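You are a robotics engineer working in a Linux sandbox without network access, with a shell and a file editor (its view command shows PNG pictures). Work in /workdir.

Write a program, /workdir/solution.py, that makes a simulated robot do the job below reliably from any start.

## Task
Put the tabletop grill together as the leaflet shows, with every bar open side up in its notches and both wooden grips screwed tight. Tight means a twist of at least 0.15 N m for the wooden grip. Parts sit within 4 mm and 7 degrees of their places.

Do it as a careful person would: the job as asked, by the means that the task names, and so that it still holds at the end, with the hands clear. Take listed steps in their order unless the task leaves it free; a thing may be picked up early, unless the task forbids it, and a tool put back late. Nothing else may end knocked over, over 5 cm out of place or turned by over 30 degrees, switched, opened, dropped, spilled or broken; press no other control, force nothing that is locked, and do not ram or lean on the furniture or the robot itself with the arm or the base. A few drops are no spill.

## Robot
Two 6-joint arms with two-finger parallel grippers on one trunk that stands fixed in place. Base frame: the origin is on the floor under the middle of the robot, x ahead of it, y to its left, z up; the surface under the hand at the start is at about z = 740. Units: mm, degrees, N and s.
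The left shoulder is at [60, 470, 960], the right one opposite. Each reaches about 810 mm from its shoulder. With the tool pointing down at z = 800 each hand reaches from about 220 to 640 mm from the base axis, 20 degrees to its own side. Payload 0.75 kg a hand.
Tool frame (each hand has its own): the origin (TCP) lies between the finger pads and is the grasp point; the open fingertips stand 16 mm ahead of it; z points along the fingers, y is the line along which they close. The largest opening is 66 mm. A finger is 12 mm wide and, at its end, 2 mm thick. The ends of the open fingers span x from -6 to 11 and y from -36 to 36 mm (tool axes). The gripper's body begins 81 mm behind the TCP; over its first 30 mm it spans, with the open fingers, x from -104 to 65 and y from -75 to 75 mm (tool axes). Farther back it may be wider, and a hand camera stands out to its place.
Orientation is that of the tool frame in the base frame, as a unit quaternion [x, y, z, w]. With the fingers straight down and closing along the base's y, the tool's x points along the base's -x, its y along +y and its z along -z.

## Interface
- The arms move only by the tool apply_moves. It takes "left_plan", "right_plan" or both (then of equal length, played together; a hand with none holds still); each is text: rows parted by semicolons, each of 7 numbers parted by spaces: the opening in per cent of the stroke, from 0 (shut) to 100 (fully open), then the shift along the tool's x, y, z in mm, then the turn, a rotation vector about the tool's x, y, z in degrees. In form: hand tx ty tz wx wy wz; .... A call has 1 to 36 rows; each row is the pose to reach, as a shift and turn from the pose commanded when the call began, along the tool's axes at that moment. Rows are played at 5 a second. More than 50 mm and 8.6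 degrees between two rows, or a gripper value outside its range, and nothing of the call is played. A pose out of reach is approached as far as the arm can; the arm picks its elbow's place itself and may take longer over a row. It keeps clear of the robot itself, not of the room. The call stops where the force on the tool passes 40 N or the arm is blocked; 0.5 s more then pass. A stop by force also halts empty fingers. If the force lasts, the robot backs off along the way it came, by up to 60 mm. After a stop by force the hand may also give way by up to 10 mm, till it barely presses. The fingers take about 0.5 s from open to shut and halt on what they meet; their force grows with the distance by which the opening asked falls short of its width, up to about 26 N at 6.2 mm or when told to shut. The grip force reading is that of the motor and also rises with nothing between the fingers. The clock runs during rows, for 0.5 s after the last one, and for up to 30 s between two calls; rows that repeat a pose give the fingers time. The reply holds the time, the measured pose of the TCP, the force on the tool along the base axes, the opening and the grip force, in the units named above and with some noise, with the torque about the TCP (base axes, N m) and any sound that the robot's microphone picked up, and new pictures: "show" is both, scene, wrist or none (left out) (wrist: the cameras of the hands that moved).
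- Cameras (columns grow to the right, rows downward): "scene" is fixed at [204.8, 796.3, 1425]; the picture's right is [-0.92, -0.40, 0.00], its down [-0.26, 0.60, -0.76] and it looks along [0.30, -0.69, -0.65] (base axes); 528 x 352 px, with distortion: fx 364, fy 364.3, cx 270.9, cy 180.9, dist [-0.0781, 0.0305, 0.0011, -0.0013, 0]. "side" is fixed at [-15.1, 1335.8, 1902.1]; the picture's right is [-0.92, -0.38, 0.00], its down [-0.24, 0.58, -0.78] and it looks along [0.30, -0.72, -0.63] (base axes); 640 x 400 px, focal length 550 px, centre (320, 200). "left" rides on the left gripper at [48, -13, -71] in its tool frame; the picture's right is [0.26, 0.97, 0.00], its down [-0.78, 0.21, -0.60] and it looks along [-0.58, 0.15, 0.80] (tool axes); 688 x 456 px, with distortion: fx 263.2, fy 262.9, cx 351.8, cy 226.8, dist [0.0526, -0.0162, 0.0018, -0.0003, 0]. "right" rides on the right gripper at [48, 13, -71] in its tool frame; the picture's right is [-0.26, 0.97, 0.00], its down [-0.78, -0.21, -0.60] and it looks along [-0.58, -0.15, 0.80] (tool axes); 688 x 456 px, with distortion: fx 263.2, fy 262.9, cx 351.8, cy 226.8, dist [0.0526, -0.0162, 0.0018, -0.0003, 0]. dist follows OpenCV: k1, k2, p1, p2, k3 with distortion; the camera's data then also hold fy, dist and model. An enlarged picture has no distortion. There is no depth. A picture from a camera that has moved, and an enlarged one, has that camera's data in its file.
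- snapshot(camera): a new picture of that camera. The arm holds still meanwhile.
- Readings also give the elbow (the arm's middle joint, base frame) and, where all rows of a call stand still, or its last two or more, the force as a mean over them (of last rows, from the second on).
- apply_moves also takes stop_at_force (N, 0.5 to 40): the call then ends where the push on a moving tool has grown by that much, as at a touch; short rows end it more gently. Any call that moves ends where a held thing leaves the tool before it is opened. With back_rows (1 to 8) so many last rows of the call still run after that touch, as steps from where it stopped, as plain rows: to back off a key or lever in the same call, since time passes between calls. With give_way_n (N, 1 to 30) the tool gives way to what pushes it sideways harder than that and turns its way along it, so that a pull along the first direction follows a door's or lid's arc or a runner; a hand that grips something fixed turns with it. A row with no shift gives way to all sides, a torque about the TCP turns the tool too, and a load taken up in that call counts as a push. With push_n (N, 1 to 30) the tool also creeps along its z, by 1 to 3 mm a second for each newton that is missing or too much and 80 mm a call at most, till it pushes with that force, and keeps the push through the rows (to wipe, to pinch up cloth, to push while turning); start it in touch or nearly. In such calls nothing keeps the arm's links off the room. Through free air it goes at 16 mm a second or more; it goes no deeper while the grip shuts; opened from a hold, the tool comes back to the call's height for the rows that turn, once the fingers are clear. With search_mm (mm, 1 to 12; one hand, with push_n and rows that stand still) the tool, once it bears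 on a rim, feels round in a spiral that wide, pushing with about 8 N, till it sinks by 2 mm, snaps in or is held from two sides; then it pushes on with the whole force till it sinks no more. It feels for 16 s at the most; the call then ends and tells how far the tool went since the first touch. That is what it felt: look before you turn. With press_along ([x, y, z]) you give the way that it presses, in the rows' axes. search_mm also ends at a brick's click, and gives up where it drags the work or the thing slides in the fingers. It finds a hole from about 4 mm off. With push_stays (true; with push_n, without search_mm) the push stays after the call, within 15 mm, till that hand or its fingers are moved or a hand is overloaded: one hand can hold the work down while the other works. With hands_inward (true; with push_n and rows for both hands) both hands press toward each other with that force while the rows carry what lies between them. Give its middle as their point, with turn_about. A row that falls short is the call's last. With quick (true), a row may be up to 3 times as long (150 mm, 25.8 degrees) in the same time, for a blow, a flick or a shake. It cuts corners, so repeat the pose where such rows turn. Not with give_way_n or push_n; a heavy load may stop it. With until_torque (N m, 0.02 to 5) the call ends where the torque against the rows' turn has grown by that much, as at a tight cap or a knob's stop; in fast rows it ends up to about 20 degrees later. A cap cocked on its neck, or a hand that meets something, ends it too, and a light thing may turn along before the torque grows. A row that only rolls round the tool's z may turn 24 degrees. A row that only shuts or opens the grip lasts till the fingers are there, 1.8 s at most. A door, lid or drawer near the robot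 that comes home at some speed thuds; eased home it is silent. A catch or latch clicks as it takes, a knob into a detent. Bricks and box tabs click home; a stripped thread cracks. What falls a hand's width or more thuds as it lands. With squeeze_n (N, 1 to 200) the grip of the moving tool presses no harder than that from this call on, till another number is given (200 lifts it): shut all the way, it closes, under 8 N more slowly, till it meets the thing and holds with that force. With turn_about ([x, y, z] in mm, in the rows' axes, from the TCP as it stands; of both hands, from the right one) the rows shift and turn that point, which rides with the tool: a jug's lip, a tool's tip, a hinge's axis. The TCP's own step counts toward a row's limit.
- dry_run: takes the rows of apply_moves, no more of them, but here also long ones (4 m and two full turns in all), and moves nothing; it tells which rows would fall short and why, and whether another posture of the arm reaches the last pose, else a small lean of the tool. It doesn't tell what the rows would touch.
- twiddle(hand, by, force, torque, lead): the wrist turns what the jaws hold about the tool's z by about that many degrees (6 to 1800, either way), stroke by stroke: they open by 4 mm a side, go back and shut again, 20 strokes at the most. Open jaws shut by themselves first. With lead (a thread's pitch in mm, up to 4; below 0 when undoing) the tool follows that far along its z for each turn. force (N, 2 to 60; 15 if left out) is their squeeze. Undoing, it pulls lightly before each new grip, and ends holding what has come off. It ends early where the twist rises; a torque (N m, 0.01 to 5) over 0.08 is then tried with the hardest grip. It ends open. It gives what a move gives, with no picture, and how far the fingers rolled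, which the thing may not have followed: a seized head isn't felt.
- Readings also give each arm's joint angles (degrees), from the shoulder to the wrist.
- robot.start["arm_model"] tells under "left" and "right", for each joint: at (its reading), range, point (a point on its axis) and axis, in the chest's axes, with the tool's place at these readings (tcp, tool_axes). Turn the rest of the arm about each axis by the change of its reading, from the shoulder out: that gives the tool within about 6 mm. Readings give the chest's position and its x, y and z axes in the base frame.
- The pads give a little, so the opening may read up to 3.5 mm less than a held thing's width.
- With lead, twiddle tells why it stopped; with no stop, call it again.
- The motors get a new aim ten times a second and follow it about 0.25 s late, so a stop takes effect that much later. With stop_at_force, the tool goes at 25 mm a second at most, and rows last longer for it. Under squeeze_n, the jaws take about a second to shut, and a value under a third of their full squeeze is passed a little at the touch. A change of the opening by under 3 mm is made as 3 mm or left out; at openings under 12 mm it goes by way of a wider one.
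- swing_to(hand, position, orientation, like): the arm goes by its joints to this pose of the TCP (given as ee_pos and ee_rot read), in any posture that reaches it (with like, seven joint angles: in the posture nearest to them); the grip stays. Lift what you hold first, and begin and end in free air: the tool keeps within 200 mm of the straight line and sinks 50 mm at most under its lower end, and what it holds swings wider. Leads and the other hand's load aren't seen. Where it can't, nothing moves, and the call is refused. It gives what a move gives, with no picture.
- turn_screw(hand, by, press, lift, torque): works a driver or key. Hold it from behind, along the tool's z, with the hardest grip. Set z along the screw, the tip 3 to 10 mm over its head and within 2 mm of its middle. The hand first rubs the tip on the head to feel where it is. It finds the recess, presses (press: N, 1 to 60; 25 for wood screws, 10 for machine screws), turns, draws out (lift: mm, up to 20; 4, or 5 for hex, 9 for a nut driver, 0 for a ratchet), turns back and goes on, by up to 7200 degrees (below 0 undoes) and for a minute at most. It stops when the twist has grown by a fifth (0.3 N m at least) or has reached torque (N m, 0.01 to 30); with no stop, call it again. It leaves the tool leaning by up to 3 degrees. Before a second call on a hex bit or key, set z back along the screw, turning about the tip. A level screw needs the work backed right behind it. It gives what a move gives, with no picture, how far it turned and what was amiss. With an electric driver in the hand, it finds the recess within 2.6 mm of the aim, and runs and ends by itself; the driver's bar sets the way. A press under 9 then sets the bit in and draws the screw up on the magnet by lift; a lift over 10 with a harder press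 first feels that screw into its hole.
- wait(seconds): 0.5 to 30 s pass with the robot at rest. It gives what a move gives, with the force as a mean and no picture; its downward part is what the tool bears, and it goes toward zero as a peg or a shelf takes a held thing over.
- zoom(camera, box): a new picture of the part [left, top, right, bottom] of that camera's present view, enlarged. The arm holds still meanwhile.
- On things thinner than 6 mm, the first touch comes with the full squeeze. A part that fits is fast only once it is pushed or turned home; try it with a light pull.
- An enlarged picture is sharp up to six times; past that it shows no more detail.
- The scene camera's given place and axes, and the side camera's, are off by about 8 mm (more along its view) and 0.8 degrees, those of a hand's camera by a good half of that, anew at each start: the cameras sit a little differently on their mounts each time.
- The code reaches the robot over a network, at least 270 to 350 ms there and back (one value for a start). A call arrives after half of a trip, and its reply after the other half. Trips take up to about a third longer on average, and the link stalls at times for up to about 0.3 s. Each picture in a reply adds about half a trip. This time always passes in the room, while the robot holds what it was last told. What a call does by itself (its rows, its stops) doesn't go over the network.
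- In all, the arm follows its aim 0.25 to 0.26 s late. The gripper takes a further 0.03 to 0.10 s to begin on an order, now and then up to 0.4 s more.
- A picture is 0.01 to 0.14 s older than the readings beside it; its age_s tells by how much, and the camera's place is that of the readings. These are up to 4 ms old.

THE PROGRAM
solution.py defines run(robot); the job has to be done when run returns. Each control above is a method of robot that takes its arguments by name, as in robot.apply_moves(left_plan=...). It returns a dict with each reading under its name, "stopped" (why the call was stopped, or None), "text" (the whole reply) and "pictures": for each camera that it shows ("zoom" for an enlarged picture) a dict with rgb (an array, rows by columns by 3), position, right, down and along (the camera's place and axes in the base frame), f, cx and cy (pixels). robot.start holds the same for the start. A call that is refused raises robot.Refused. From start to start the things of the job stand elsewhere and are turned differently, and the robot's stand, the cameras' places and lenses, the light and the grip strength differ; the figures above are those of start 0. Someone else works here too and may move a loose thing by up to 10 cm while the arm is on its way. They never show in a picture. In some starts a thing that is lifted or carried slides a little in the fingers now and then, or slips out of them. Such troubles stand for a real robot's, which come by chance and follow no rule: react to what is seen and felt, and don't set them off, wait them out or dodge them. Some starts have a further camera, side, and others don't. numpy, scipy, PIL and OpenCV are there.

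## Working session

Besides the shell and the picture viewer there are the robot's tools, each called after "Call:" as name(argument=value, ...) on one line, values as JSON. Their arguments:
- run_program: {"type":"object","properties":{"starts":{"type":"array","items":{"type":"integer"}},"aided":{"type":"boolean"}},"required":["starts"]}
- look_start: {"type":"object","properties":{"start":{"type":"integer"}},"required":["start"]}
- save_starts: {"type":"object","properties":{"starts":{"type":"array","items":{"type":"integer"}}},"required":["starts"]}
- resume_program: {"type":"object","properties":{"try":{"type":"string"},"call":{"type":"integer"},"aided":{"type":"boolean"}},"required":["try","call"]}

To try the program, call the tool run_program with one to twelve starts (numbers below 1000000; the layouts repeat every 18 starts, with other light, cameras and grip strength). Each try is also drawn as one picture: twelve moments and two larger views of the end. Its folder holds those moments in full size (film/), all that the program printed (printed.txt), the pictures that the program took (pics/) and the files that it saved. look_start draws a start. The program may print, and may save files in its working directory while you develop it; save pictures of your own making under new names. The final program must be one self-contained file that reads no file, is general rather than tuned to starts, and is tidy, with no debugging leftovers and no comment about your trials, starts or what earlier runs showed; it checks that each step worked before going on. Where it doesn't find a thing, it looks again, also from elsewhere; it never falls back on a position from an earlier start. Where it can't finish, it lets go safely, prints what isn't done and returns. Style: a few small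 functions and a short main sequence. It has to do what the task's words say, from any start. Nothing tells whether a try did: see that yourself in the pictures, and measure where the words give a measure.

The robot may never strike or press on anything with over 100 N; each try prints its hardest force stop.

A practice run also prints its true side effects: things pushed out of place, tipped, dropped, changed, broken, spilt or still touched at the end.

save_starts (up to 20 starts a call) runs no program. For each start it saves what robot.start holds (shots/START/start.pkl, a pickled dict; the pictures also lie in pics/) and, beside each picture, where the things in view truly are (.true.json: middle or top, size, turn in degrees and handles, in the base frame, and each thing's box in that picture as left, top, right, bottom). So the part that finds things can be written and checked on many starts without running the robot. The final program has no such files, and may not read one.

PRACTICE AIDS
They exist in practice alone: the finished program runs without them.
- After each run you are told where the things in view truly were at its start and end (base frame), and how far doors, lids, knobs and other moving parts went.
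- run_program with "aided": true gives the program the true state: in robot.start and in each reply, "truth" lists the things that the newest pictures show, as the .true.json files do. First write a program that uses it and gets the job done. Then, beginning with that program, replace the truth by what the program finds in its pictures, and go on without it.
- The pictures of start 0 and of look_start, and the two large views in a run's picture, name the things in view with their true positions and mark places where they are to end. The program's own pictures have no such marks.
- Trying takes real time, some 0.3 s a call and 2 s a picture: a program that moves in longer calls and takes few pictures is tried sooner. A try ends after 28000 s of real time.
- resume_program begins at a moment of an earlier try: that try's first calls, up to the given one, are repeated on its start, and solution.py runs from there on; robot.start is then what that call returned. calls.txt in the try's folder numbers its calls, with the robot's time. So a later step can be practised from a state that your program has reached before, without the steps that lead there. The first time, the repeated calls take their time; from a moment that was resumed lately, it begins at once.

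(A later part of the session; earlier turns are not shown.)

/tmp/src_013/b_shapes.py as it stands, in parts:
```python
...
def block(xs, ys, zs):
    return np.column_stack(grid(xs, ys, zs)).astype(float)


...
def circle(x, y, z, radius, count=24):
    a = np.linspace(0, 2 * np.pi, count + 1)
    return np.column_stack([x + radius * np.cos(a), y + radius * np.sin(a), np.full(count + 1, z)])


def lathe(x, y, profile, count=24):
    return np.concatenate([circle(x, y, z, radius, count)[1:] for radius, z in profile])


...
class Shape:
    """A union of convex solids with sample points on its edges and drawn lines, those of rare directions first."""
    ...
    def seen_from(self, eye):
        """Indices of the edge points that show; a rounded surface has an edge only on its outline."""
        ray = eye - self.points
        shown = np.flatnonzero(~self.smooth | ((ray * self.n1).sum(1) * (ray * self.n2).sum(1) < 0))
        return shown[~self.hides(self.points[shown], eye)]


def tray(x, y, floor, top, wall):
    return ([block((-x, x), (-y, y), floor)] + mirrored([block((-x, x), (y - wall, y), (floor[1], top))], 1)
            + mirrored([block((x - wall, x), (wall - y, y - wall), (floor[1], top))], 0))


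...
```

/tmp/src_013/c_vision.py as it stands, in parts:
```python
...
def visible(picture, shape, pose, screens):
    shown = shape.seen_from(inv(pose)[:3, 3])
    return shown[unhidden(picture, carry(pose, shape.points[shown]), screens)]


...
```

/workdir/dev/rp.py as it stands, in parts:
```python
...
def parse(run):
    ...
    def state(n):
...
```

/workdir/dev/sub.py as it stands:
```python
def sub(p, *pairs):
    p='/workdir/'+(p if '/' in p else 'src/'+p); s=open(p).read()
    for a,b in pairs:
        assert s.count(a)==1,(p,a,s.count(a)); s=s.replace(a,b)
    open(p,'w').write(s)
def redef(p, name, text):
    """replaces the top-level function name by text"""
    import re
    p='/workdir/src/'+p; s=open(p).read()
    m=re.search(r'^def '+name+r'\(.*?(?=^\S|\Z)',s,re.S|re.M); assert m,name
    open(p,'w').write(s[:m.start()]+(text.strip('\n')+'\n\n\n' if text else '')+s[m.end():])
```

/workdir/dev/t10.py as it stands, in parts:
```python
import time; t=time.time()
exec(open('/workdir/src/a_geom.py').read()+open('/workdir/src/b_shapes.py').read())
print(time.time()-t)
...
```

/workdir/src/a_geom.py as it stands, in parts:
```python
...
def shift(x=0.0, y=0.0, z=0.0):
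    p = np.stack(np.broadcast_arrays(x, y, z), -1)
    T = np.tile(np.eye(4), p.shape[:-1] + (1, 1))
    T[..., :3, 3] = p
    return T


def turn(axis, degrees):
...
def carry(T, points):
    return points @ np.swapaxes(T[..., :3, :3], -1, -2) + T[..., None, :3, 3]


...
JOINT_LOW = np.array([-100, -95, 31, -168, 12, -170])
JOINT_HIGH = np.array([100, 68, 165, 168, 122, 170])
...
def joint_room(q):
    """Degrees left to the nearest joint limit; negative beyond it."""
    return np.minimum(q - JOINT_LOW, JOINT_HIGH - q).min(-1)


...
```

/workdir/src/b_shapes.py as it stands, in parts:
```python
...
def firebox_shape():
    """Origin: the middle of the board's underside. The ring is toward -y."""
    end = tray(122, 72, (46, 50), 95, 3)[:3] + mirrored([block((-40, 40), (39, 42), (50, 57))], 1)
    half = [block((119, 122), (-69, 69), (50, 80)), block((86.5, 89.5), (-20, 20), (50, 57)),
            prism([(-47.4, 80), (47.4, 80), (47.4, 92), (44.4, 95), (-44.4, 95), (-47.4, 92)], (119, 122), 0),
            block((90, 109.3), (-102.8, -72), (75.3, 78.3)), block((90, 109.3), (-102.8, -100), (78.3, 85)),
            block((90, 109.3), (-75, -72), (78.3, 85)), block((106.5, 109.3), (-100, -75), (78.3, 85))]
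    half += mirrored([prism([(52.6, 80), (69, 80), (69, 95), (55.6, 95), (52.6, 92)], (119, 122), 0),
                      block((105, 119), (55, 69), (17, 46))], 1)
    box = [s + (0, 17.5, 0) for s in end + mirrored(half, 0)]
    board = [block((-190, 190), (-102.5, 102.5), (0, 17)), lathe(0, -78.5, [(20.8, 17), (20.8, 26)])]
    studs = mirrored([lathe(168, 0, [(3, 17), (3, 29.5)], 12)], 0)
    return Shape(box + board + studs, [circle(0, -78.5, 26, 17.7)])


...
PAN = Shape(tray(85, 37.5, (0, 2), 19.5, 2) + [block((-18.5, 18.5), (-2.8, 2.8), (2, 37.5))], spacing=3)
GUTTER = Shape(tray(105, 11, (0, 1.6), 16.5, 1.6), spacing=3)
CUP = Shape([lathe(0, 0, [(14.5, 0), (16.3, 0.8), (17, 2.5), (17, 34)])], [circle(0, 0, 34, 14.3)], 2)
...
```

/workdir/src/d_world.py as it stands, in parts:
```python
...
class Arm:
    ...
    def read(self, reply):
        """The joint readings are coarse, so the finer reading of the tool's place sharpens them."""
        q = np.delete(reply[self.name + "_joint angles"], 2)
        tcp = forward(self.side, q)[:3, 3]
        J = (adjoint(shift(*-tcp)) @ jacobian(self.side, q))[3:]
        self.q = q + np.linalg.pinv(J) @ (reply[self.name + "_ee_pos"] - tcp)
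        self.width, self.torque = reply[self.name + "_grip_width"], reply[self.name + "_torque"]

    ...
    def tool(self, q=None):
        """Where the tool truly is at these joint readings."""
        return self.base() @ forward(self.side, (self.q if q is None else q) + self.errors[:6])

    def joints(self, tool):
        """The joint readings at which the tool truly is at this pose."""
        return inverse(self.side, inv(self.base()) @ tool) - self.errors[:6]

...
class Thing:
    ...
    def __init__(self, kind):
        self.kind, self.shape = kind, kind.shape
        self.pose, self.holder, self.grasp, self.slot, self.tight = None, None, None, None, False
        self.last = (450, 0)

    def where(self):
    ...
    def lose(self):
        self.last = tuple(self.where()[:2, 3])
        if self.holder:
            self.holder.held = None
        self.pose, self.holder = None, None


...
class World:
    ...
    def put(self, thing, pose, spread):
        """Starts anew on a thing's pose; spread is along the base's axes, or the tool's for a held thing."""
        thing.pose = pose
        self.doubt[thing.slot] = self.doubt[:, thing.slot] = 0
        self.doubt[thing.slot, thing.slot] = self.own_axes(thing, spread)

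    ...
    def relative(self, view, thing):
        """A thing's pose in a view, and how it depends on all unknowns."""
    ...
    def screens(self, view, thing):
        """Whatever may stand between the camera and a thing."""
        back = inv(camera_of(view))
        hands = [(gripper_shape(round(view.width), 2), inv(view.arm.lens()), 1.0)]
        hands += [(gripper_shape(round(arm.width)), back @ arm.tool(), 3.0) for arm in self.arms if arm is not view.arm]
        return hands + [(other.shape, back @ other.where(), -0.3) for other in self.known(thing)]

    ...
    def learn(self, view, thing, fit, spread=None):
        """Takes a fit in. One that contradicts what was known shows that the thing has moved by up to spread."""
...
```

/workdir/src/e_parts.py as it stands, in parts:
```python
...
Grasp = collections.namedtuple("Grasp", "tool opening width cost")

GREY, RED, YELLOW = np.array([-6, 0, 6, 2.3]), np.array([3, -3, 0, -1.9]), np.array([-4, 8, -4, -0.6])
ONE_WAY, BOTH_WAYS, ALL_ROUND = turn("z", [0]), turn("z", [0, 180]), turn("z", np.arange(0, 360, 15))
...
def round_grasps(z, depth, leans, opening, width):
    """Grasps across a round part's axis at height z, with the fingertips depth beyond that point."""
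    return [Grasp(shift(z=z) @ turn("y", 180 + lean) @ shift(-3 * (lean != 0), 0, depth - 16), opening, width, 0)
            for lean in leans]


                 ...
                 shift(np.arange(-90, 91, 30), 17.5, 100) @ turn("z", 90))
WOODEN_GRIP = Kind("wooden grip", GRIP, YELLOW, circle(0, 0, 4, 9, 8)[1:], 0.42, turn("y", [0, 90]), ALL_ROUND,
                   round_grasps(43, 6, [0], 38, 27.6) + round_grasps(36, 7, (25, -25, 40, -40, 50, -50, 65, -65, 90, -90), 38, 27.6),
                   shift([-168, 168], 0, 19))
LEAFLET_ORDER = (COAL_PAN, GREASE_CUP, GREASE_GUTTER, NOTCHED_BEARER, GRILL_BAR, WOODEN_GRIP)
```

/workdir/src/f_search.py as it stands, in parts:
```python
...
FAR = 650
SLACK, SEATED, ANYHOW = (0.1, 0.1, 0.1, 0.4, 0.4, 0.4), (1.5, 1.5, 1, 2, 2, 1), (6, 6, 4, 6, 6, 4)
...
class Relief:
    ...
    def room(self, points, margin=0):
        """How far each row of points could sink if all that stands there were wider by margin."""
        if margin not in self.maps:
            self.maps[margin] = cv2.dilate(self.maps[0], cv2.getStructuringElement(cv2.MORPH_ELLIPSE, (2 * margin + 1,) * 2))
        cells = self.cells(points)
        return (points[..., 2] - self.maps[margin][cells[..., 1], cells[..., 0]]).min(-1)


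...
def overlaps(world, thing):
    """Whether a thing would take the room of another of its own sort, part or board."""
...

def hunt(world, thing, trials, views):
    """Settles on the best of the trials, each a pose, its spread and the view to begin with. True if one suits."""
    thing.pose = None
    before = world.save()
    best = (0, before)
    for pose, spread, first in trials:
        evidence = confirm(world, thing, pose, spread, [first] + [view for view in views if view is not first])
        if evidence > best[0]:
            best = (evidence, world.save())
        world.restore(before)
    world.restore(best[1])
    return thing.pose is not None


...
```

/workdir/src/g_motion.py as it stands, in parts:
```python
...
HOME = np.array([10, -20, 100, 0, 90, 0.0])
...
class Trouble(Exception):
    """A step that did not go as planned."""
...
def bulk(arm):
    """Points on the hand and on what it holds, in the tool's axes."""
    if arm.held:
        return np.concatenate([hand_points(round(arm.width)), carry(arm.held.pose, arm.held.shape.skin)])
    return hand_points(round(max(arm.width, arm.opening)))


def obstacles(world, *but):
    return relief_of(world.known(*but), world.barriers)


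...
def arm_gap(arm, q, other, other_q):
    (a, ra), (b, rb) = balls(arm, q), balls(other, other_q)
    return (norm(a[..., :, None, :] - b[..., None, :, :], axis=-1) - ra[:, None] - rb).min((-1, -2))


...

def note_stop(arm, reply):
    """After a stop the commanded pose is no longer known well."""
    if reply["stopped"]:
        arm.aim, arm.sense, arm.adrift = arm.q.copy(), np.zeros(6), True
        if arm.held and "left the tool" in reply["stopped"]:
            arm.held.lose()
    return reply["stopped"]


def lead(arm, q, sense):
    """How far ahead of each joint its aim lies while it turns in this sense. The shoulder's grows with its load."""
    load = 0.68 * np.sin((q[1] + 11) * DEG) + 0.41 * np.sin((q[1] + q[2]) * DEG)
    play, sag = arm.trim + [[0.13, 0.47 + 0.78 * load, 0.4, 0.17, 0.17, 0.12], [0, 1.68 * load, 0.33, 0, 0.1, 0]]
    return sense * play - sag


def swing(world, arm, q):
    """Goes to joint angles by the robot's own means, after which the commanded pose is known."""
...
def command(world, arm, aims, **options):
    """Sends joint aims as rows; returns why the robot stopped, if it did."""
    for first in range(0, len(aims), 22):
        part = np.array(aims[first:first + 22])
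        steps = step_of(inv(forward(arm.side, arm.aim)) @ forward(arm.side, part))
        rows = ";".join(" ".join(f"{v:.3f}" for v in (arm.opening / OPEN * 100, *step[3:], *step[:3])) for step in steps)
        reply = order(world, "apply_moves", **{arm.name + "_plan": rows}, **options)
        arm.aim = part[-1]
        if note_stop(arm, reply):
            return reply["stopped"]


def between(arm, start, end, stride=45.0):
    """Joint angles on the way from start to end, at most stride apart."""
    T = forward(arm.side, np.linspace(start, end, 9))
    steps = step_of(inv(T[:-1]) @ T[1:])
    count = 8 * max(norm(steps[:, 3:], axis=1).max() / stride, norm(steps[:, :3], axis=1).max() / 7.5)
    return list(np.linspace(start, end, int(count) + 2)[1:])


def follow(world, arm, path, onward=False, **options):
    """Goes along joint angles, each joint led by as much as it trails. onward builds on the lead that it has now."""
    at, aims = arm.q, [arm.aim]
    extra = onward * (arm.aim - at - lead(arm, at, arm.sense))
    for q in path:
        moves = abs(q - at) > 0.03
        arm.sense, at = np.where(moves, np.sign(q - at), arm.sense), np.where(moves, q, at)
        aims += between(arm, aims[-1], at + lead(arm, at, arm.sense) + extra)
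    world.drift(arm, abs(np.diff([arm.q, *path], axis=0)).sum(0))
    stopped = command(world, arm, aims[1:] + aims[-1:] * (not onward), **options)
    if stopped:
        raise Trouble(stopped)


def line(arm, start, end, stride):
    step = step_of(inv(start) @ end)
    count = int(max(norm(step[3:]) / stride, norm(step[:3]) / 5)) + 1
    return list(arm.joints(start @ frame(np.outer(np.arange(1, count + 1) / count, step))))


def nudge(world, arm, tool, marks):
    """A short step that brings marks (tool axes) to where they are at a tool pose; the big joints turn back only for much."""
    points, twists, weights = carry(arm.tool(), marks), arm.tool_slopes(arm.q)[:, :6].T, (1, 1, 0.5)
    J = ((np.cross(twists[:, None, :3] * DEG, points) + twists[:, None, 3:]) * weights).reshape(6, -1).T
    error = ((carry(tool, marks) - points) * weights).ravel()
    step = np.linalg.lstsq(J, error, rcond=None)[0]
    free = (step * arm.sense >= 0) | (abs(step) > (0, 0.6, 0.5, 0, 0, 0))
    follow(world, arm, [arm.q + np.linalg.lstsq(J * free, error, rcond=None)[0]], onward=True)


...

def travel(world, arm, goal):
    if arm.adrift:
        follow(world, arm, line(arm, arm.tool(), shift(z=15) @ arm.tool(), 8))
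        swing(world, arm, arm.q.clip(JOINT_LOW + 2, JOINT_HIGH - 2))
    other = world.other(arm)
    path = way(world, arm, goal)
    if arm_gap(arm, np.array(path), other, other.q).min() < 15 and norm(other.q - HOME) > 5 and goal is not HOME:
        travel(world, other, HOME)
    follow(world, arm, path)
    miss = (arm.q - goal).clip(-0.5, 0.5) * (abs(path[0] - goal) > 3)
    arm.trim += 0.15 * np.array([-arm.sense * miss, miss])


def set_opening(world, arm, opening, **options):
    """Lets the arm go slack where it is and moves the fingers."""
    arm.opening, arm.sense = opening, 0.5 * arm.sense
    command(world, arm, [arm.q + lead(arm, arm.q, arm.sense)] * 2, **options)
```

View /workdir/pics/m.png

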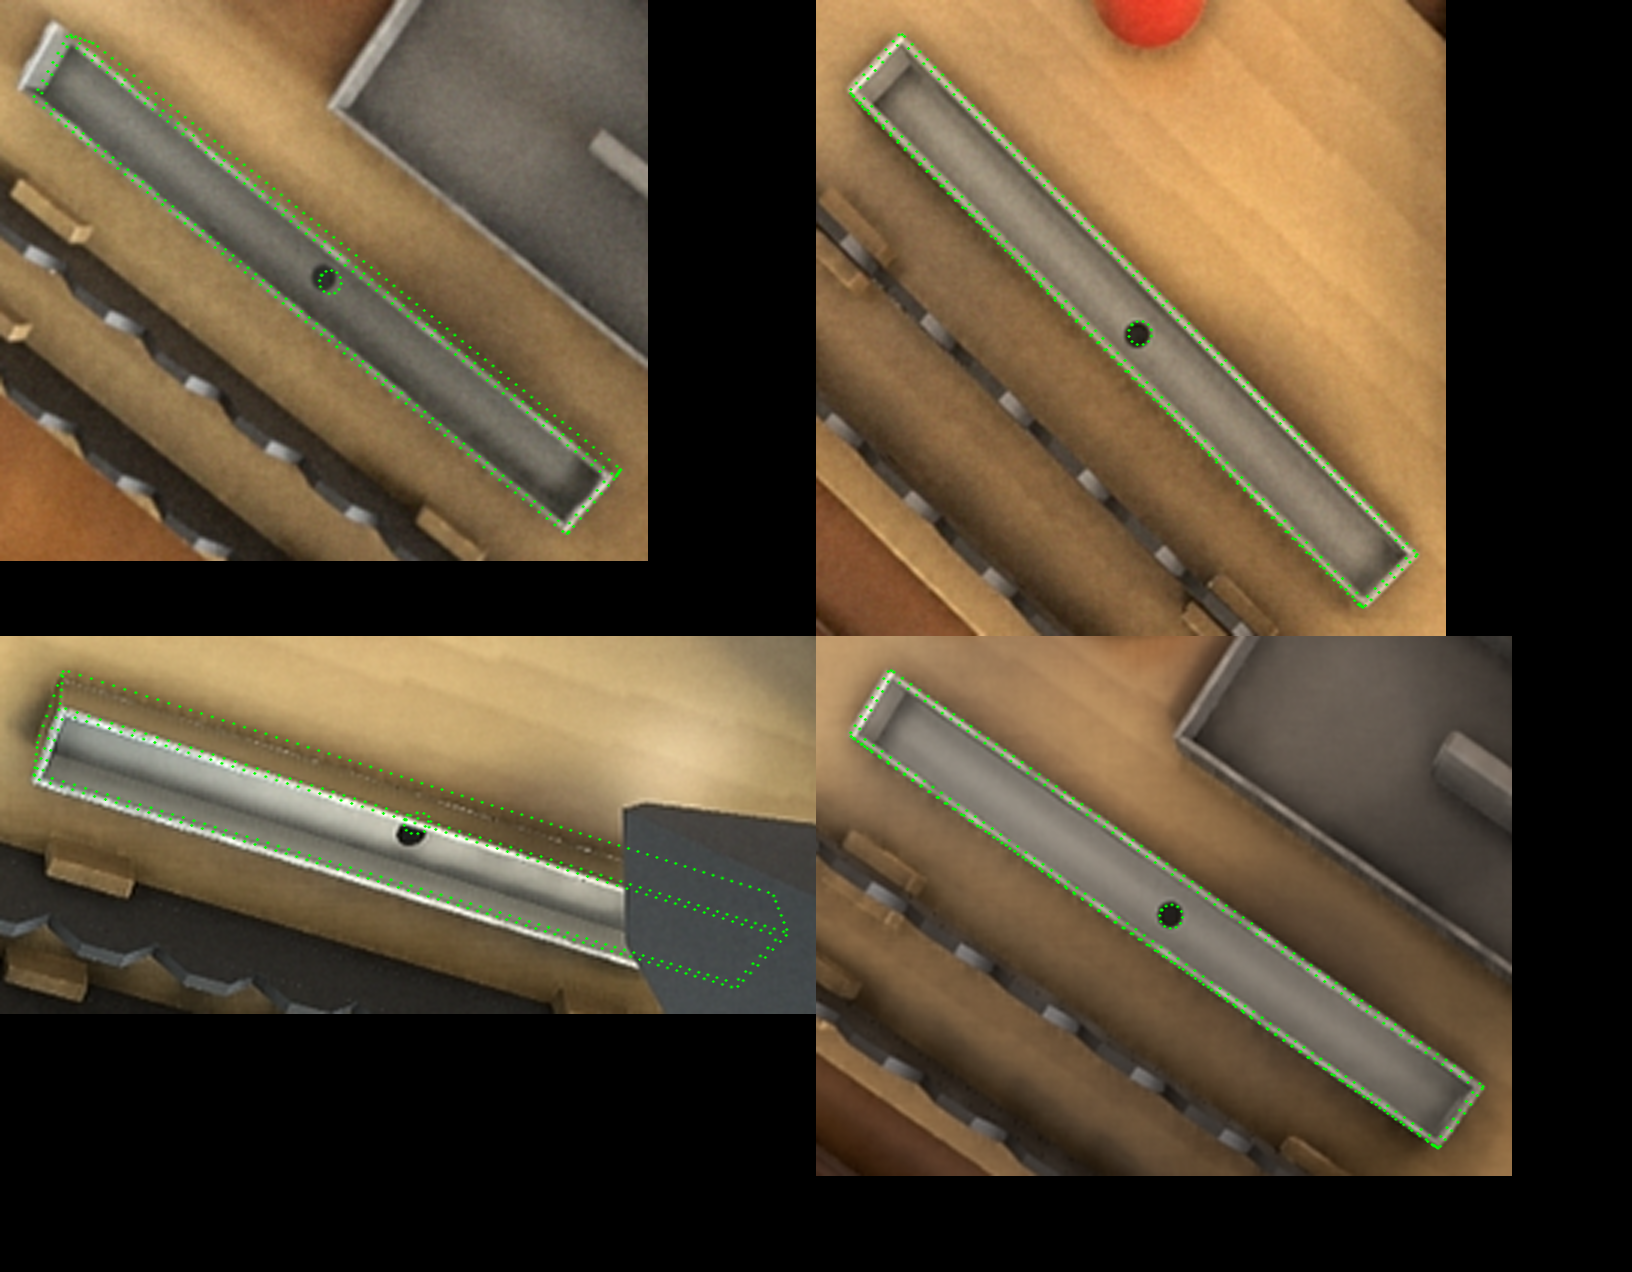

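```bash
cd /workdir; cp -r src dev/src_018
cat > dev/e2.py <<'E'
exec(open('/workdir/dev/sub.py').read())
sub('b_shapes.py',
('''"""Origin: the middle of the board's underside. The ring is toward -y."""''','''"""Origin: on the table under the middle of the board, which stands on feet. The ring is toward -y."""'''),
('''    board = [block((-190, 190), (-102.5, 102.5), (0, 17)), lathe(0, -78.5, [(20.8, 17), (20.8, 26)])]
''','''    board = [block((-1, 1), (-1, 1), (0, 5)), block((-190, 190), (-102.5, 102.5), (5, 17)), lathe(0, -78.5, [(20.8, 17), (20.8, 26)])]
'''),
('Shape(box + board + studs,','Shape(board + box + studs,'),
('GUTTER = Shape(tray(105, 11, (0, 1.6), 16.5, 1.6), spacing=3)','GUTTER = Shape(tray(105, 11, (0, 1.6), 16.5, 1.6), [circle(0, 0, 1.6, 3.7, 40)], 3)'))
sub('e_parts.py',
('GREY, RED, YELLOW = np.array([-6, 0, 6, 2.3]), np.array([3, -3, 0, -1.9]), np.array([-4, 8, -4, -0.6])','GREY, RED, AMBER = np.array([-6, 0, 6, 2.3]), np.array([3, -3, 0, -1.9]), np.array([2, 0, -2, -0.9])'),
('GRIP, YELLOW, circle(0, 0, 4, 9, 8)[1:], 0.42,','GRIP, AMBER, block((-6, 6), (-6, 6), (6, 40)), 0.55,'),
('''round_grasps(43, 6, [0], 38, 27.6) + round_grasps(36, 7, (25, -25, 40, -40, 50, -50, 65, -65, 90, -90), 38, 27.6),''',
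'''round_grasps(43, 6, [0], 38, 27.6) + round_grasps(36, 7, (25, -25, 40, -40, 50, -50, 65, -65, 90, -90), 38, 27.6)
                   + round_grasps(28, 7, (115, -115, 135, -135), 38, 27.6)
                   + [Grasp(shift(z=25) @ turn("x", 90) @ shift(-3, 0, -9), 62, 50, 2)],'''))
sub('d_world.py',
('''        self.last = (450, 0)
''','''        self.last, self.source, self.failures = (450, 0), None, 0
'''))
redef('f_search.py','confirm','''
def shows_much(world, view, thing):
    pose = world.relative(view, thing)[0]
    shown = visible(view.picture, thing.shape, pose, world.screens(view, thing))
    return norm(pose[:3, 3]) < FAR and len(shown) > 0.35 * len(thing.shape.seen_from(inv(pose)[:3, 3]))


def confirm(world, thing, pose, spread, views, needed):
    """Places a thing and refines its pose in the views; returns the evidence for it, if so many of them bear it out."""
    world.put(thing, pose, spread)
    marks, kind = [], thing.kind
    for view in views:
        fit = shows_much(world, view, thing) and world.fit(view, thing, SLACK)
        if fit:
            marks.append((fit.count, fit.quality, view.picture.tint(carry(fit.pose, kind.core)[None], kind.tint)[0]))
            if fit.quality > 0.8 * kind.least:
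                world.learn(view, thing, fit)
    count, quality, tint = np.reshape(marks, (-1, 3)).T
    if (quality > kind.least).sum() < needed or tint.mean() < 0 or count @ (quality - kind.least) < 0 or overlaps(world, thing):
        return 0
    return count @ (quality - 0.8 * kind.least) * (0.8 if spread is ANYHOW or pose[2, 2] < 0.9 else 1)
''')
sub('f_search.py',
('def hunt(world, thing, trials, views):','def hunt(world, thing, trials, views, needed=1):'),
('[first] + [view for view in views if view is not first])','[first] + [view for view in views if view is not first], needed)'))

redef('g_motion.py','note_stop','''
def note_stop(arm, reply):
    """After a stop, or a pose out of reach, the commanded pose is no longer known well."""
    reason = reply["stopped"] or ("out of reach" in reply["text"] and "a pose was out of reach")
    if reason:
        arm.aim, arm.sense, arm.adrift = arm.q + lead(arm, arm.q, 0), np.zeros(6), True
        if arm.held and "left the tool" in reason:
            arm.held.lose()
    return reason
''')
sub('g_motion.py',
('''    note_stop(arm, reply)


def command''','''    if note_stop(arm, reply):
        raise Trouble(reply["stopped"])


def command'''),
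('''        if note_stop(arm, reply):
            return reply["stopped"]
''','''        if reason := note_stop(arm, reply):
            return reason
'''),
('''    stopped = command(world, arm, aims[1:] + aims[-1:] * (not onward), **options)
    if stopped:
        raise Trouble(stopped)
''','''    if reason := command(world, arm, aims[1:] + aims[-1:] * (not onward)):
        raise Trouble(reason)
'''),
('def follow(world, arm, path, onward=False, **options):','def follow(world, arm, path, onward=False):'),
('''    step = np.linalg.lstsq(J, error, rcond=None)[0]
''','''    if abs(error).max() > 60:
        raise Trouble("the hand is far from its place")
    step = np.linalg.lstsq(J, error, rcond=None)[0]
'''))
redef('g_motion.py','way','''
def is_in_way(arm, path, other):
    return arm_gap(arm, np.array(path), other, other.q).min() < 15


def way(world, arm, goal, relief):
    """The lowest clear path to joint angles, if there is one: straight up, across by the joints, straight down."""
    points, ends, other = bulk(arm), arm.tool(np.array([arm.q, goal])), world.other(arm)
    heights = (0, 25, 50, 80, 120, 170, 230, 300)
    for up, down in sorted(itertools.product(heights, heights), key=sum):
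        rise = line(arm, ends[0], shift(z=up) @ ends[0], 15) if up else [arm.q]
        fall = line(arm, ends[1], shift(z=down) @ ends[1], 25)[::-1] if down else []
        across = between(arm, rise[-1], (fall + [goal])[0], 15)
        path = rise + across[2::3] + fall + [goal]
        if joint_room(np.array(path)).min() < -6 or other.held and goal is not HOME and is_in_way(arm, path, other):
            continue
        if relief.room(carry(arm.tool(np.array(rise[-1:] + across)), points), 10).min() > 12:
            return path
''')
redef('g_motion.py','travel','''
def travel(world, arm, goal):
    """Goes to joint angles through free air; the other arm makes room unless it holds something."""
    if arm.adrift:
        arm.adrift = False
        swing(world, arm, arm.joints(shift(z=20) @ arm.tool()).clip(JOINT_LOW - 3, JOINT_HIGH))
    other, path = world.other(arm), way(world, arm, goal, obstacles(world))
    if path is None:
        raise Trouble("no clear way")
    if goal is not HOME and norm(other.q - HOME) > 5 and is_in_way(arm, path, other):
        travel(world, other, HOME)
    follow(world, arm, path)
    miss = (arm.q - goal).clip(-0.5, 0.5) * (abs(path[0] - goal) > 3)
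    arm.trim += 0.15 * np.array([-arm.sense * miss, miss])
''')
sub('g_motion.py',('''    command(world, arm, [arm.q + lead(arm, arm.q, arm.sense)] * 2, **options)''','''    aims = between(arm, arm.aim, arm.q + lead(arm, arm.q, arm.sense))
    command(world, arm, aims + aims[-1:], **options)'''))
E
python3 dev/e2.py; python3 --version; cat dev/t28.py; cat dev/t29.py | head -30; grep -n "left the tool" -r runs/*/log.txt runs/*/printed.txt | head -5
```

```text
Python 3.13.15
# offline: the whole plan with ideal moves
exec(open('t27.py').read().split("if __name__=='__main__':\n    ims")[0]); load_src('l')
O=[]; SPOTS=[]
def move_part(w,t,st,seat,ahead=False):
    t.pose=st.target; goal=np.allclose(st.target,w.box.pose@seat); t.tight=goal and t.kind is WOODEN_GRIP
    O.append(f"{st.cost:.0f}{st.arm.name[0]}"+('' if goal else '*'))
    if not goal: SPOTS.append(st.target[:3,3])
import builtins
def print(*a,**k): O.append('!')
ims=[]
for s in map(int,sys.argv[2:]):
    w=trueworld(s); t0=time.time(); P,o=simdrag(w); O[:]=[f'drags {len(P)} short {shortfall(w,w.box.pose):.0f}']; SPOTS.clear()
    for kind in (WOODEN_GRIP,GREASE_CUP): O.append('|'); make_ready(w,kind)
    for kind in LEAFLET_ORDER:
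        O.append('|'+kind.name.split()[-1])
        try: install(w,kind)
        except Trouble: O.append('FAIL')
    builtins.print(s,' '.join(O),round(time.time()-t0),flush=True)
    im=top(s,[(w.box.pose,(255,0,0))]); ims.append(im)
    for p in SPOTS: cv2.circle(im,(int((620-p[1])*.42),int((860-p[0])*.42)),5,(200,0,200),2)
montage(ims,3,.75,f'/workdir/pics/{sys.argv[1]}.png')
exec(open('t27.py').read().split("if __name__=='__main__':\n    ims")[0])
def show(s,kind,k,fill=True):
    w=trueworld(s); simdrag(w); goal=w.box.pose@kind.seats[k]
    for kk in LEAFLET_ORDER[:LEAFLET_ORDER.index(kind)]:
        for t,seat in zip([t for t in w.things if t.kind is kk],kk.seats): t.pose=w.box.pose@seat
    print('start',s,kind.name,k,goal[:3,3].round(),heading(goal).round())
    for t in [t for t in w.things if t.kind is kind][:2]:
        relief=obstacles(w,t); flat=Relief([]); P=relay_places(w,t,relief); print('  at',t.pose[:3,3].round(),'places',len(P))
        for arm in w.arms:
            f=lambda T,r:np.array([best_tools(arm,kind,T,g,r)[1] for g in kind.grasps])
            a,b,c=f(as_grasped(kind,t.pose)[None],relief)[:,0],f(goal[None],relief)[:,0],f(goal[None],flat)[:,0]
            print('   ',arm.name,'pick ok',np.flatnonzero(a<99)[:14],'goal ok',np.flatnonzero(b<99)[:14],'free',(c<99).sum(),'places ok',(f(P,relief).min(0)<99).sum() if len(P) else 0)
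show(5,NOTCHED_BEARER,1); show(0,GREASE_CUP,0); show(14,GREASE_GUTTER,0); show(3,WOODEN_GRIP,0); show(15,WOODEN_GRIP,0)
runs/017_start11/log.txt:130:[ 103   223] STOPPED apply_moves stopped in row 10 (right hand): the held thing left the tool; the commanded pose is now the measured one
runs/017_start11/log.txt:131:[ 103   223]   text apply_moves ['stopped in row 10 (right hand): the held thing left the tool; the commanded pose is now the measured one']
runs/017_start11/log.txt:156:[ 129   258] STOPPED apply_moves stopped in row 2 (right hand): the held thing left the tool; the commanded pose is now the measured one
runs/017_start11/log.txt:157:[ 129   258]   text apply_moves ['stopped in row 2 (right hand): the held thing left the tool; the commanded pose is now the measured one']
```

```bash
cd /workdir; ls; ls dev src; wc -l src/*; cat src/a_geom.py src/b_shapes.py
```

```text
dev
log.txt
pics
runs
shots
solution.py
src
start0
summ.py
dev:
ba0.py
cal.pkl
close_run.py
common.py
e1.py
e2.py
fb0.py
fing.py
fits.pkl
hooks.py
hunt0.pkl
hunt1.pkl
lay.py
lg.sh
lib0.py
mk.sh
mont.py
parts0.py
plot.py
rp.py
src_018
sub.py
survey_run.py
t.py
t1.py
t10.py
t11.py
t12.py
t13.py
t14.py
t15.py
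t16.py
t17.py
t18.py
t19.py
t2.py
t20.py
t21.py
t22.py
t23.py
t24.py
t25.py
t26.py
t27.py
t28.py
t29.py
t3.py
t30.py
t31.py
t32.py
t33.py
t34.py
t35.py
t4.py
t5.py
t6.py
t6b.py
t7.py
t8.py
vis0.py
x1.py
x2.py

src:
a_geom.py
b_shapes.py
c_vision.py
d_world.py
e_parts.py
f_search.py
g_motion.py
h_look.py
i_plan.py
j_skills.py
k_drag.py
l_job.py
z_main.py
  128 src/a_geom.py
  166 src/b_shapes.py
  139 src/c_vision.py
  207 src/d_world.py
   55 src/e_parts.py
  184 src/f_search.py
  181 src/g_motion.py
  163 src/h_look.py
   94 src/i_plan.py
  171 src/j_skills.py
  110 src/k_drag.py
   80 src/l_job.py
   15 src/z_main.py
 1693 total
"""Puts the tabletop grill together with two arms, guided by the hand cameras.

Every thing is a union of convex solids. Its edges are matched in the pictures, and one Kalman filter
keeps the places of the things together with the errors of the arms. Units: mm, degrees, N.
"""
import collections
import contextlib
import copy
import functools
import itertools

import cv2
import numpy as np
from numpy.linalg import inv, norm, solve
from scipy import ndimage
from scipy.spatial import ConvexHull
from scipy.spatial.transform import Rotation

TABLE = 740.0
DEG = np.pi / 180
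RANDOM = np.random.default_rng(0)

Fit = collections.namedtuple("Fit", "pose quality count information pull")


# ---------------------------------------------------------------- frames and arm kinematics

def shift(x=0.0, y=0.0, z=0.0):
    p = np.stack(np.broadcast_arrays(x, y, z), -1)
    T = np.tile(np.eye(4), p.shape[:-1] + (1, 1))
    T[..., :3, 3] = p
    return T


def turn(axis, degrees):
    a = np.radians(degrees)
    i, j = {"x": (1, 2), "y": (2, 0), "z": (0, 1)}[axis]
    T = np.tile(np.eye(4), np.shape(a) + (1, 1))
    T[..., i, i] = T[..., j, j] = np.cos(a)
    T[..., j, i], T[..., i, j] = np.sin(a), -np.sin(a)
    return T


def frame(step):
    """The frame for a rotation vector followed by a shift (six numbers)."""
    step = np.asarray(step, float)
    T = shift(*step.T[3:])
    T[..., :3, :3] = Rotation.from_rotvec(step[..., :3] * DEG).as_matrix()
    return T


def step_of(T):
    return np.concatenate([Rotation.from_matrix(T[..., :3, :3]).as_rotvec() / DEG, T[..., :3, 3]], -1)


def adjoint(T):
    """Carries a small step from the axes of T into the axes that T is given in."""
    R = T[:3, :3]
    return np.block([[R, np.zeros((3, 3))], [np.cross(T[:3, 3], R.T).T * DEG, R]])


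def carry(T, points):
    return points @ np.swapaxes(T[..., :3, :3], -1, -2) + T[..., None, :3, 3]


def unit(v):
    return v / (norm(v, axis=-1, keepdims=True) + 1e-12)


def heading(T):
    return np.degrees(np.arctan2(T[..., 1, 0], T[..., 0, 0]))


def grid(*axes):
    return [a.ravel() for a in np.meshgrid(*axes, indexing="ij")]


UPPER_ARM, FOREARM, HAND = np.array([59.55, 0, 300]), 300.0, 199.74
JOINT_LOW = np.array([-100, -95, 31, -168, 12, -170])
JOINT_HIGH = np.array([100, 68, 165, 168, 122, 170])


def shoulder(side):
    """side is 1 for the right arm and -1 for the left one."""
    return np.array([60, -470 * side, 960.0])


def links(side, q):
    """The frames after each of the six joints; the last one is the tool."""
    q = np.moveaxis(q, -1, 0)
    steps = [shift(*shoulder(side)) @ turn("z", side * q[0]), turn("y", q[1]), shift(*UPPER_ARM) @ turn("y", q[2]),
             shift(z=FOREARM) @ turn("z", side * q[3]), turn("y", q[4]), shift(z=HAND) @ turn("z", side * q[5])]
    return list(itertools.accumulate(steps, np.matmul))


def forward(side, q):
    return links(side, q)[-1]


def jacobian(side, q):
    """Columns: the step in base axes that one degree of each joint makes."""
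    axes = zip(links(side, q), (2, 1, 1, 2, 1, 2))
    return np.column_stack([adjoint(T)[:, k] * (side if k == 2 else 1) for T, k in axes])


def inverse(side, T):
    """Joint angles for tool poses; where these are out of reach the tool falls short, with the elbow past its limit."""
    x, y, z = np.moveaxis(T[..., :3, 3] - HAND * T[..., :3, 2] - shoulder(side), -1, 0)
    upper, crook = norm(UPPER_ARM), np.degrees(np.arctan2(UPPER_ARM[0], UPPER_ARM[2]))
    bend = np.arccos(np.clip((x * x + y * y + z * z - upper ** 2 - FOREARM ** 2) / (2 * upper * FOREARM), -1, 0.96))
    waist = np.degrees(np.arctan2(y, x))
    lean = np.degrees(np.arctan2(np.hypot(x, y), z) - np.arctan2(FOREARM * np.sin(bend), upper + FOREARM * np.cos(bend)))
    W = turn("y", -lean - bend / DEG) @ turn("z", -waist) @ T
    wrist = np.degrees([side * np.arctan2(W[..., 1, 2], W[..., 0, 2]), np.arccos(np.clip(W[..., 2, 2], -1, 1)),
                        side * np.arctan2(W[..., 2, 1], -W[..., 2, 0])])
    return np.stack([side * waist, lean - crook, bend / DEG + crook, *wrist], -1)


def joint_room(q):
    """Degrees left to the nearest joint limit; negative beyond it."""
    return np.minimum(q - JOINT_LOW, JOINT_HIGH - q).min(-1)


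def camera_mount(side):
    quaternion = (0.19172, 0.24915, -0.75234, -0.5789) if side > 0 else (0.24915, 0.19172, -0.5789, -0.75234)
    return frame([*Rotation.from_quat(quaternion).as_rotvec() / DEG, 48.2, 12.6 * side, -70.8])


# ---------------------------------------------------------------- shapes

def block(xs, ys, zs):
    return np.column_stack(grid(xs, ys, zs)).astype(float)


def prism(outline, ends, axis):
    return np.concatenate([np.insert(np.array(outline, float), axis, end, 1) for end in ends])


def circle(x, y, z, radius, count=24):
    a = np.linspace(0, 2 * np.pi, count + 1)
    return np.column_stack([x + radius * np.cos(a), y + radius * np.sin(a), np.full(count + 1, z)])


def lathe(x, y, profile, count=24):
    return np.concatenate([circle(x, y, z, radius, count)[1:] for radius, z in profile])


def mirrored(solids, axis):
    return solids + [s * np.where(np.arange(3) == axis, -1, 1) for s in solids]


def skin(solids, spacing):
    """Points spread over the edges and faces of convex solids."""
    points = []
    for solid in solids:
        for triangle in solid[ConvexHull(solid).simplices]:
            n = int(norm(triangle - np.roll(triangle, 1, 0), axis=1).max() / spacing * 1.5) + 1
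            points.append(np.array([(i, j, n - i - j) for i in range(n + 1) for j in range(n + 1 - i)]) @ triangle / n)
    corners = np.concatenate(solids)
    points = np.concatenate(points)
    return np.concatenate([corners, points[np.unique(np.round(points / spacing), axis=0, return_index=True)[1]]])


def facets(corners):
    """The planes of a convex solid, and its edges as rows of two ends and two normals."""
    hull = ConvexHull(corners)
    normals, edges = hull.equations[:, :3], []
    for i, k in np.ndindex(hull.neighbors.shape):
        j = hull.neighbors[i, k]
        if i < j and normals[i] @ normals[j] < 0.9999:
            edges.append([*corners[np.delete(hull.simplices[i], k)], normals[i], normals[j]])
    return np.unique(hull.equations.round(5) + 0.0, axis=0), edges


class Shape:
    """A union of convex solids with sample points on its edges and drawn lines, those of rare directions first."""

    def __init__(self, solids, lines=(), spacing=4.0, outlined=None):
        self.solids, self.lines = solids, list(lines)
        planes, edges = zip(*map(facets, solids))
        self.planes, self.firsts = np.concatenate(planes), np.cumsum([0] + [len(p) for p in planes[:-1]])
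        self.corners = np.concatenate(solids)
        self.low, self.high = self.corners.min(0), self.corners.max(0)
        self.middle, self.radius = (self.low + self.high) / 2, norm(self.high - self.low) / 2
        drawn = [[a, b, np.zeros(3), np.zeros(3)] for line in lines for a, b in zip(line, line[1:])]
        edges = np.array(sum(edges[:outlined], drawn))
        counts = np.maximum(1, np.round(norm(edges[:, 1] - edges[:, 0], axis=1) / spacing)).astype(int)
        a, b, n1, n2 = np.repeat(edges, counts, 0).transpose(1, 0, 2)
        points = a + (b - a) * np.concatenate([(np.arange(n) + 0.5) / n for n in counts])[:, None]
        along, smooth = unit(b - a), (n1 * n2).sum(1) > 0.8
        buried = np.mean([self.distance(points + 0.3 * (np.cos(t) * n1 + np.sin(t) * np.cross(along, n1))) < 0
                          for t in (np.arange(16) + 0.5) * np.pi / 8], 0)
        keep = np.flatnonzero((buried < np.where(smooth, 0.55, 0.43)) | ~n1.any(1))
        common = (along[keep] @ (along[keep].T @ along[keep]) * along[keep]).sum(1)
        keep = keep[np.argsort(RANDOM.random(len(keep)) * common ** 0.7)]
        self.points, self.along, self.n1, self.n2, self.smooth = (v[keep] for v in (points, along, n1, n2, smooth))

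    def skin(self):
        return skin(self.solids, 5)

    def heights(self, points):
        return points @ self.planes[:, :3].T + self.planes[:, 3]

    def distance(self, points):
        """About how far points lie outside the shape; negative inside."""
        return np.maximum.reduceat(self.heights(points), self.firsts, -1).min(-1)

    def hides(self, points, eye, grow=-0.12):
        height = self.heights(points)
        rise = self.heights(eye) - height
        rise[abs(rise) < 1e-9] = 1e-9
        t = (grow - height) / rise
        enter = np.maximum.reduceat(np.where(rise < 0, t, 0), self.firsts, 1)
        leave = np.minimum.reduceat(np.where(rise > 0, t, 1), self.firsts, 1)
        return (np.maximum(enter, 0) < np.minimum(leave, 1)).any(1)

    def seen_from(self, eye):
        """Indices of the edge points that show; a rounded surface has an edge only on its outline."""
        ray = eye - self.points
        shown = np.flatnonzero(~self.smooth | ((ray * self.n1).sum(1) * (ray * self.n2).sum(1) < 0))
        return shown[~self.hides(self.points[shown], eye)]


def tray(x, y, floor, top, wall):
    return ([block((-x, x), (-y, y), floor)] + mirrored([block((-x, x), (y - wall, y), (floor[1], top))], 1)
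            + mirrored([block((x - wall, x), (wall - y, y - wall), (floor[1], top))], 0))


def firebox_shape():
    """Origin: on the table under the middle of the board, which stands on feet. The ring is toward -y."""
    end = tray(122, 72, (46, 50), 95, 3)[:3] + mirrored([block((-40, 40), (39, 42), (50, 57))], 1)
    half = [block((119, 122), (-69, 69), (50, 80)), block((86.5, 89.5), (-20, 20), (50, 57)),
            prism([(-47.4, 80), (47.4, 80), (47.4, 92), (44.4, 95), (-44.4, 95), (-47.4, 92)], (119, 122), 0),
            block((90, 109.3), (-102.8, -72), (75.3, 78.3)), block((90, 109.3), (-102.8, -100), (78.3, 85)),
            block((90, 109.3), (-75, -72), (78.3, 85)), block((106.5, 109.3), (-100, -75), (78.3, 85))]
    half += mirrored([prism([(52.6, 80), (69, 80), (69, 95), (55.6, 95), (52.6, 92)], (119, 122), 0),
                      block((105, 119), (55, 69), (17, 46))], 1)
    box = [s + (0, 17.5, 0) for s in end + mirrored(half, 0)]
    board = [block((-1, 1), (-1, 1), (0, 5)), block((-190, 190), (-102.5, 102.5), (5, 17)), lathe(0, -78.5, [(20.8, 17), (20.8, 26)])]
    studs = mirrored([lathe(168, 0, [(3, 17), (3, 29.5)], 12)], 0)
    return Shape(board + box + studs, [circle(0, -78.5, 26, 17.7)])


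def bearer_shape():
    teeth = [prism([(x, 28), (x + 30, 28), (x + 21, 37), (x + 9, 37)], (-2, 2), 1) for x in range(-90, 90, 30)]
    ends = mirrored([prism([(90, 28), (130, 28), (130, 37), (99, 37)], (-2, 2), 1)], 0)
    return Shape([block((-117.5, 117.5), (-2, 2), (0, 8.3)), block((-130, 130), (-2, 2), (8.3, 28))] + teeth + ends)


def bar_shape():
    flank, wall = [(0, 0), (8, 8), (6.7, 8.5), (0, 1.8)], [(8, 8), (8, 17.5), (6.7, 17.5), (6.7, 8.5)]
    lugs = mirrored([prism([(38.3, 1), (47, 1), (47, -1), (44, -4.3), (38.3, -4.3)], (-1.2, 1.2), 1)], 0)
    return Shape(mirrored([prism(flank, (-88, 88), 0), prism(wall, (-88, 88), 0)], 1) + lugs, spacing=3)


def board_shape():
    holders = [block((68, 92), (y + 2.9 * s, y + 8.6 * s), (8, 19.5)) for y in (56, 94) for s in (1, -1)]
    pegs = [lathe(125, y, [(2.3, 8), (2.3, 16)], 12) for y in (-35, -85)]
    return Shape([block((-160, 160), (-112.5, 112.5), (0, 8))] + mirrored(holders, 0) + pegs, outlined=1)


def rack_shape():
    teeth = [prism([(y, 14.5), (y + 30, 14.5), (y + 22.5, 22), (y + 7.5, 22)], (56, 64), 0) for y in range(-90, 90, 30)]
    teeth += mirrored([prism([(90, 14.5), (106, 14.5), (106, 22), (97.5, 22)], (56, 64), 0)], 1)
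    rails = mirrored([block((56, 64), (-106, 106), (8, 14.5))] + teeth, 0)
    return Shape([block((-105, 105), (-112.5, 112.5), (0, 8))] + rails, outlined=1)


def gripper_solids(width):
    sections = [(16, -1, 9, 0, 2), (-36, -21, 19, 5, 25), (-50, -27, 32, 7, 30), (-81, -27, 24, 7, 30)]
    finger = np.concatenate([block((x0, x1), (width / 2 + y0, width / 2 + y1), [z]) for z, x0, x1, y0, y1 in sections])
    return mirrored([finger], 1) + [
        block((-27, 24), (-75, 75), (-111, -81)), block((-32, 32), (-35, 35), (-215, -111)),
        prism([(-104, -95), (-62, -113), (-72, -136), (-114, -118)], (-23, 23), 1),
        prism([(40, -76), (60, -62), (72, -80), (52, -94)], (-27, 27), 1)]


def finger_shape():
    """The clear edges of the open fingers, which show how the hand camera sits on its mount."""
    ends = [((7.3, 33.2, 15.8), (0.7, 33, 15.7)), ((-1.5, 33.2, 13.6), (-25.7, 40.1, -47.7)),
            ((1, 35.5, -4.7), (-15.8, 40.2, -50.1)), ((3, 35.7, -5.7), (9.1, 39.3, -39.1)),
            ((9.2, 35.6, 14.3), (17.2, 54.8, -28.4))]
    return Shape(gripper_solids(66)[3:4], mirrored([np.linspace(a, b, 2) for a, b in ends], 1), 1.5)


FIREBOX, BEARER, BAR, BOARD, RACK = firebox_shape(), bearer_shape(), bar_shape(), board_shape(), rack_shape()
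PAN = Shape(tray(85, 37.5, (0, 2), 19.5, 2) + [block((-18.5, 18.5), (-2.8, 2.8), (2, 37.5))], spacing=3)
GUTTER = Shape(tray(105, 11, (0, 1.6), 16.5, 1.6), [circle(0, 0, 1.6, 3.7, 40)], 3)
CUP = Shape([lathe(0, 0, [(14.5, 0), (16.3, 0.8), (17, 2.5), (17, 34)])], [circle(0, 0, 34, 14.3)], 2)
GRIP = Shape([lathe(0, 0, [(11, 0), (11, 12)]),
              lathe(0, 0, [(11, 12), (13, 13.8), (13.8, 16.5), (13.8, 45), (13.1, 47.5), (11.3, 49.3), (8.8, 50)])], spacing=2)
```

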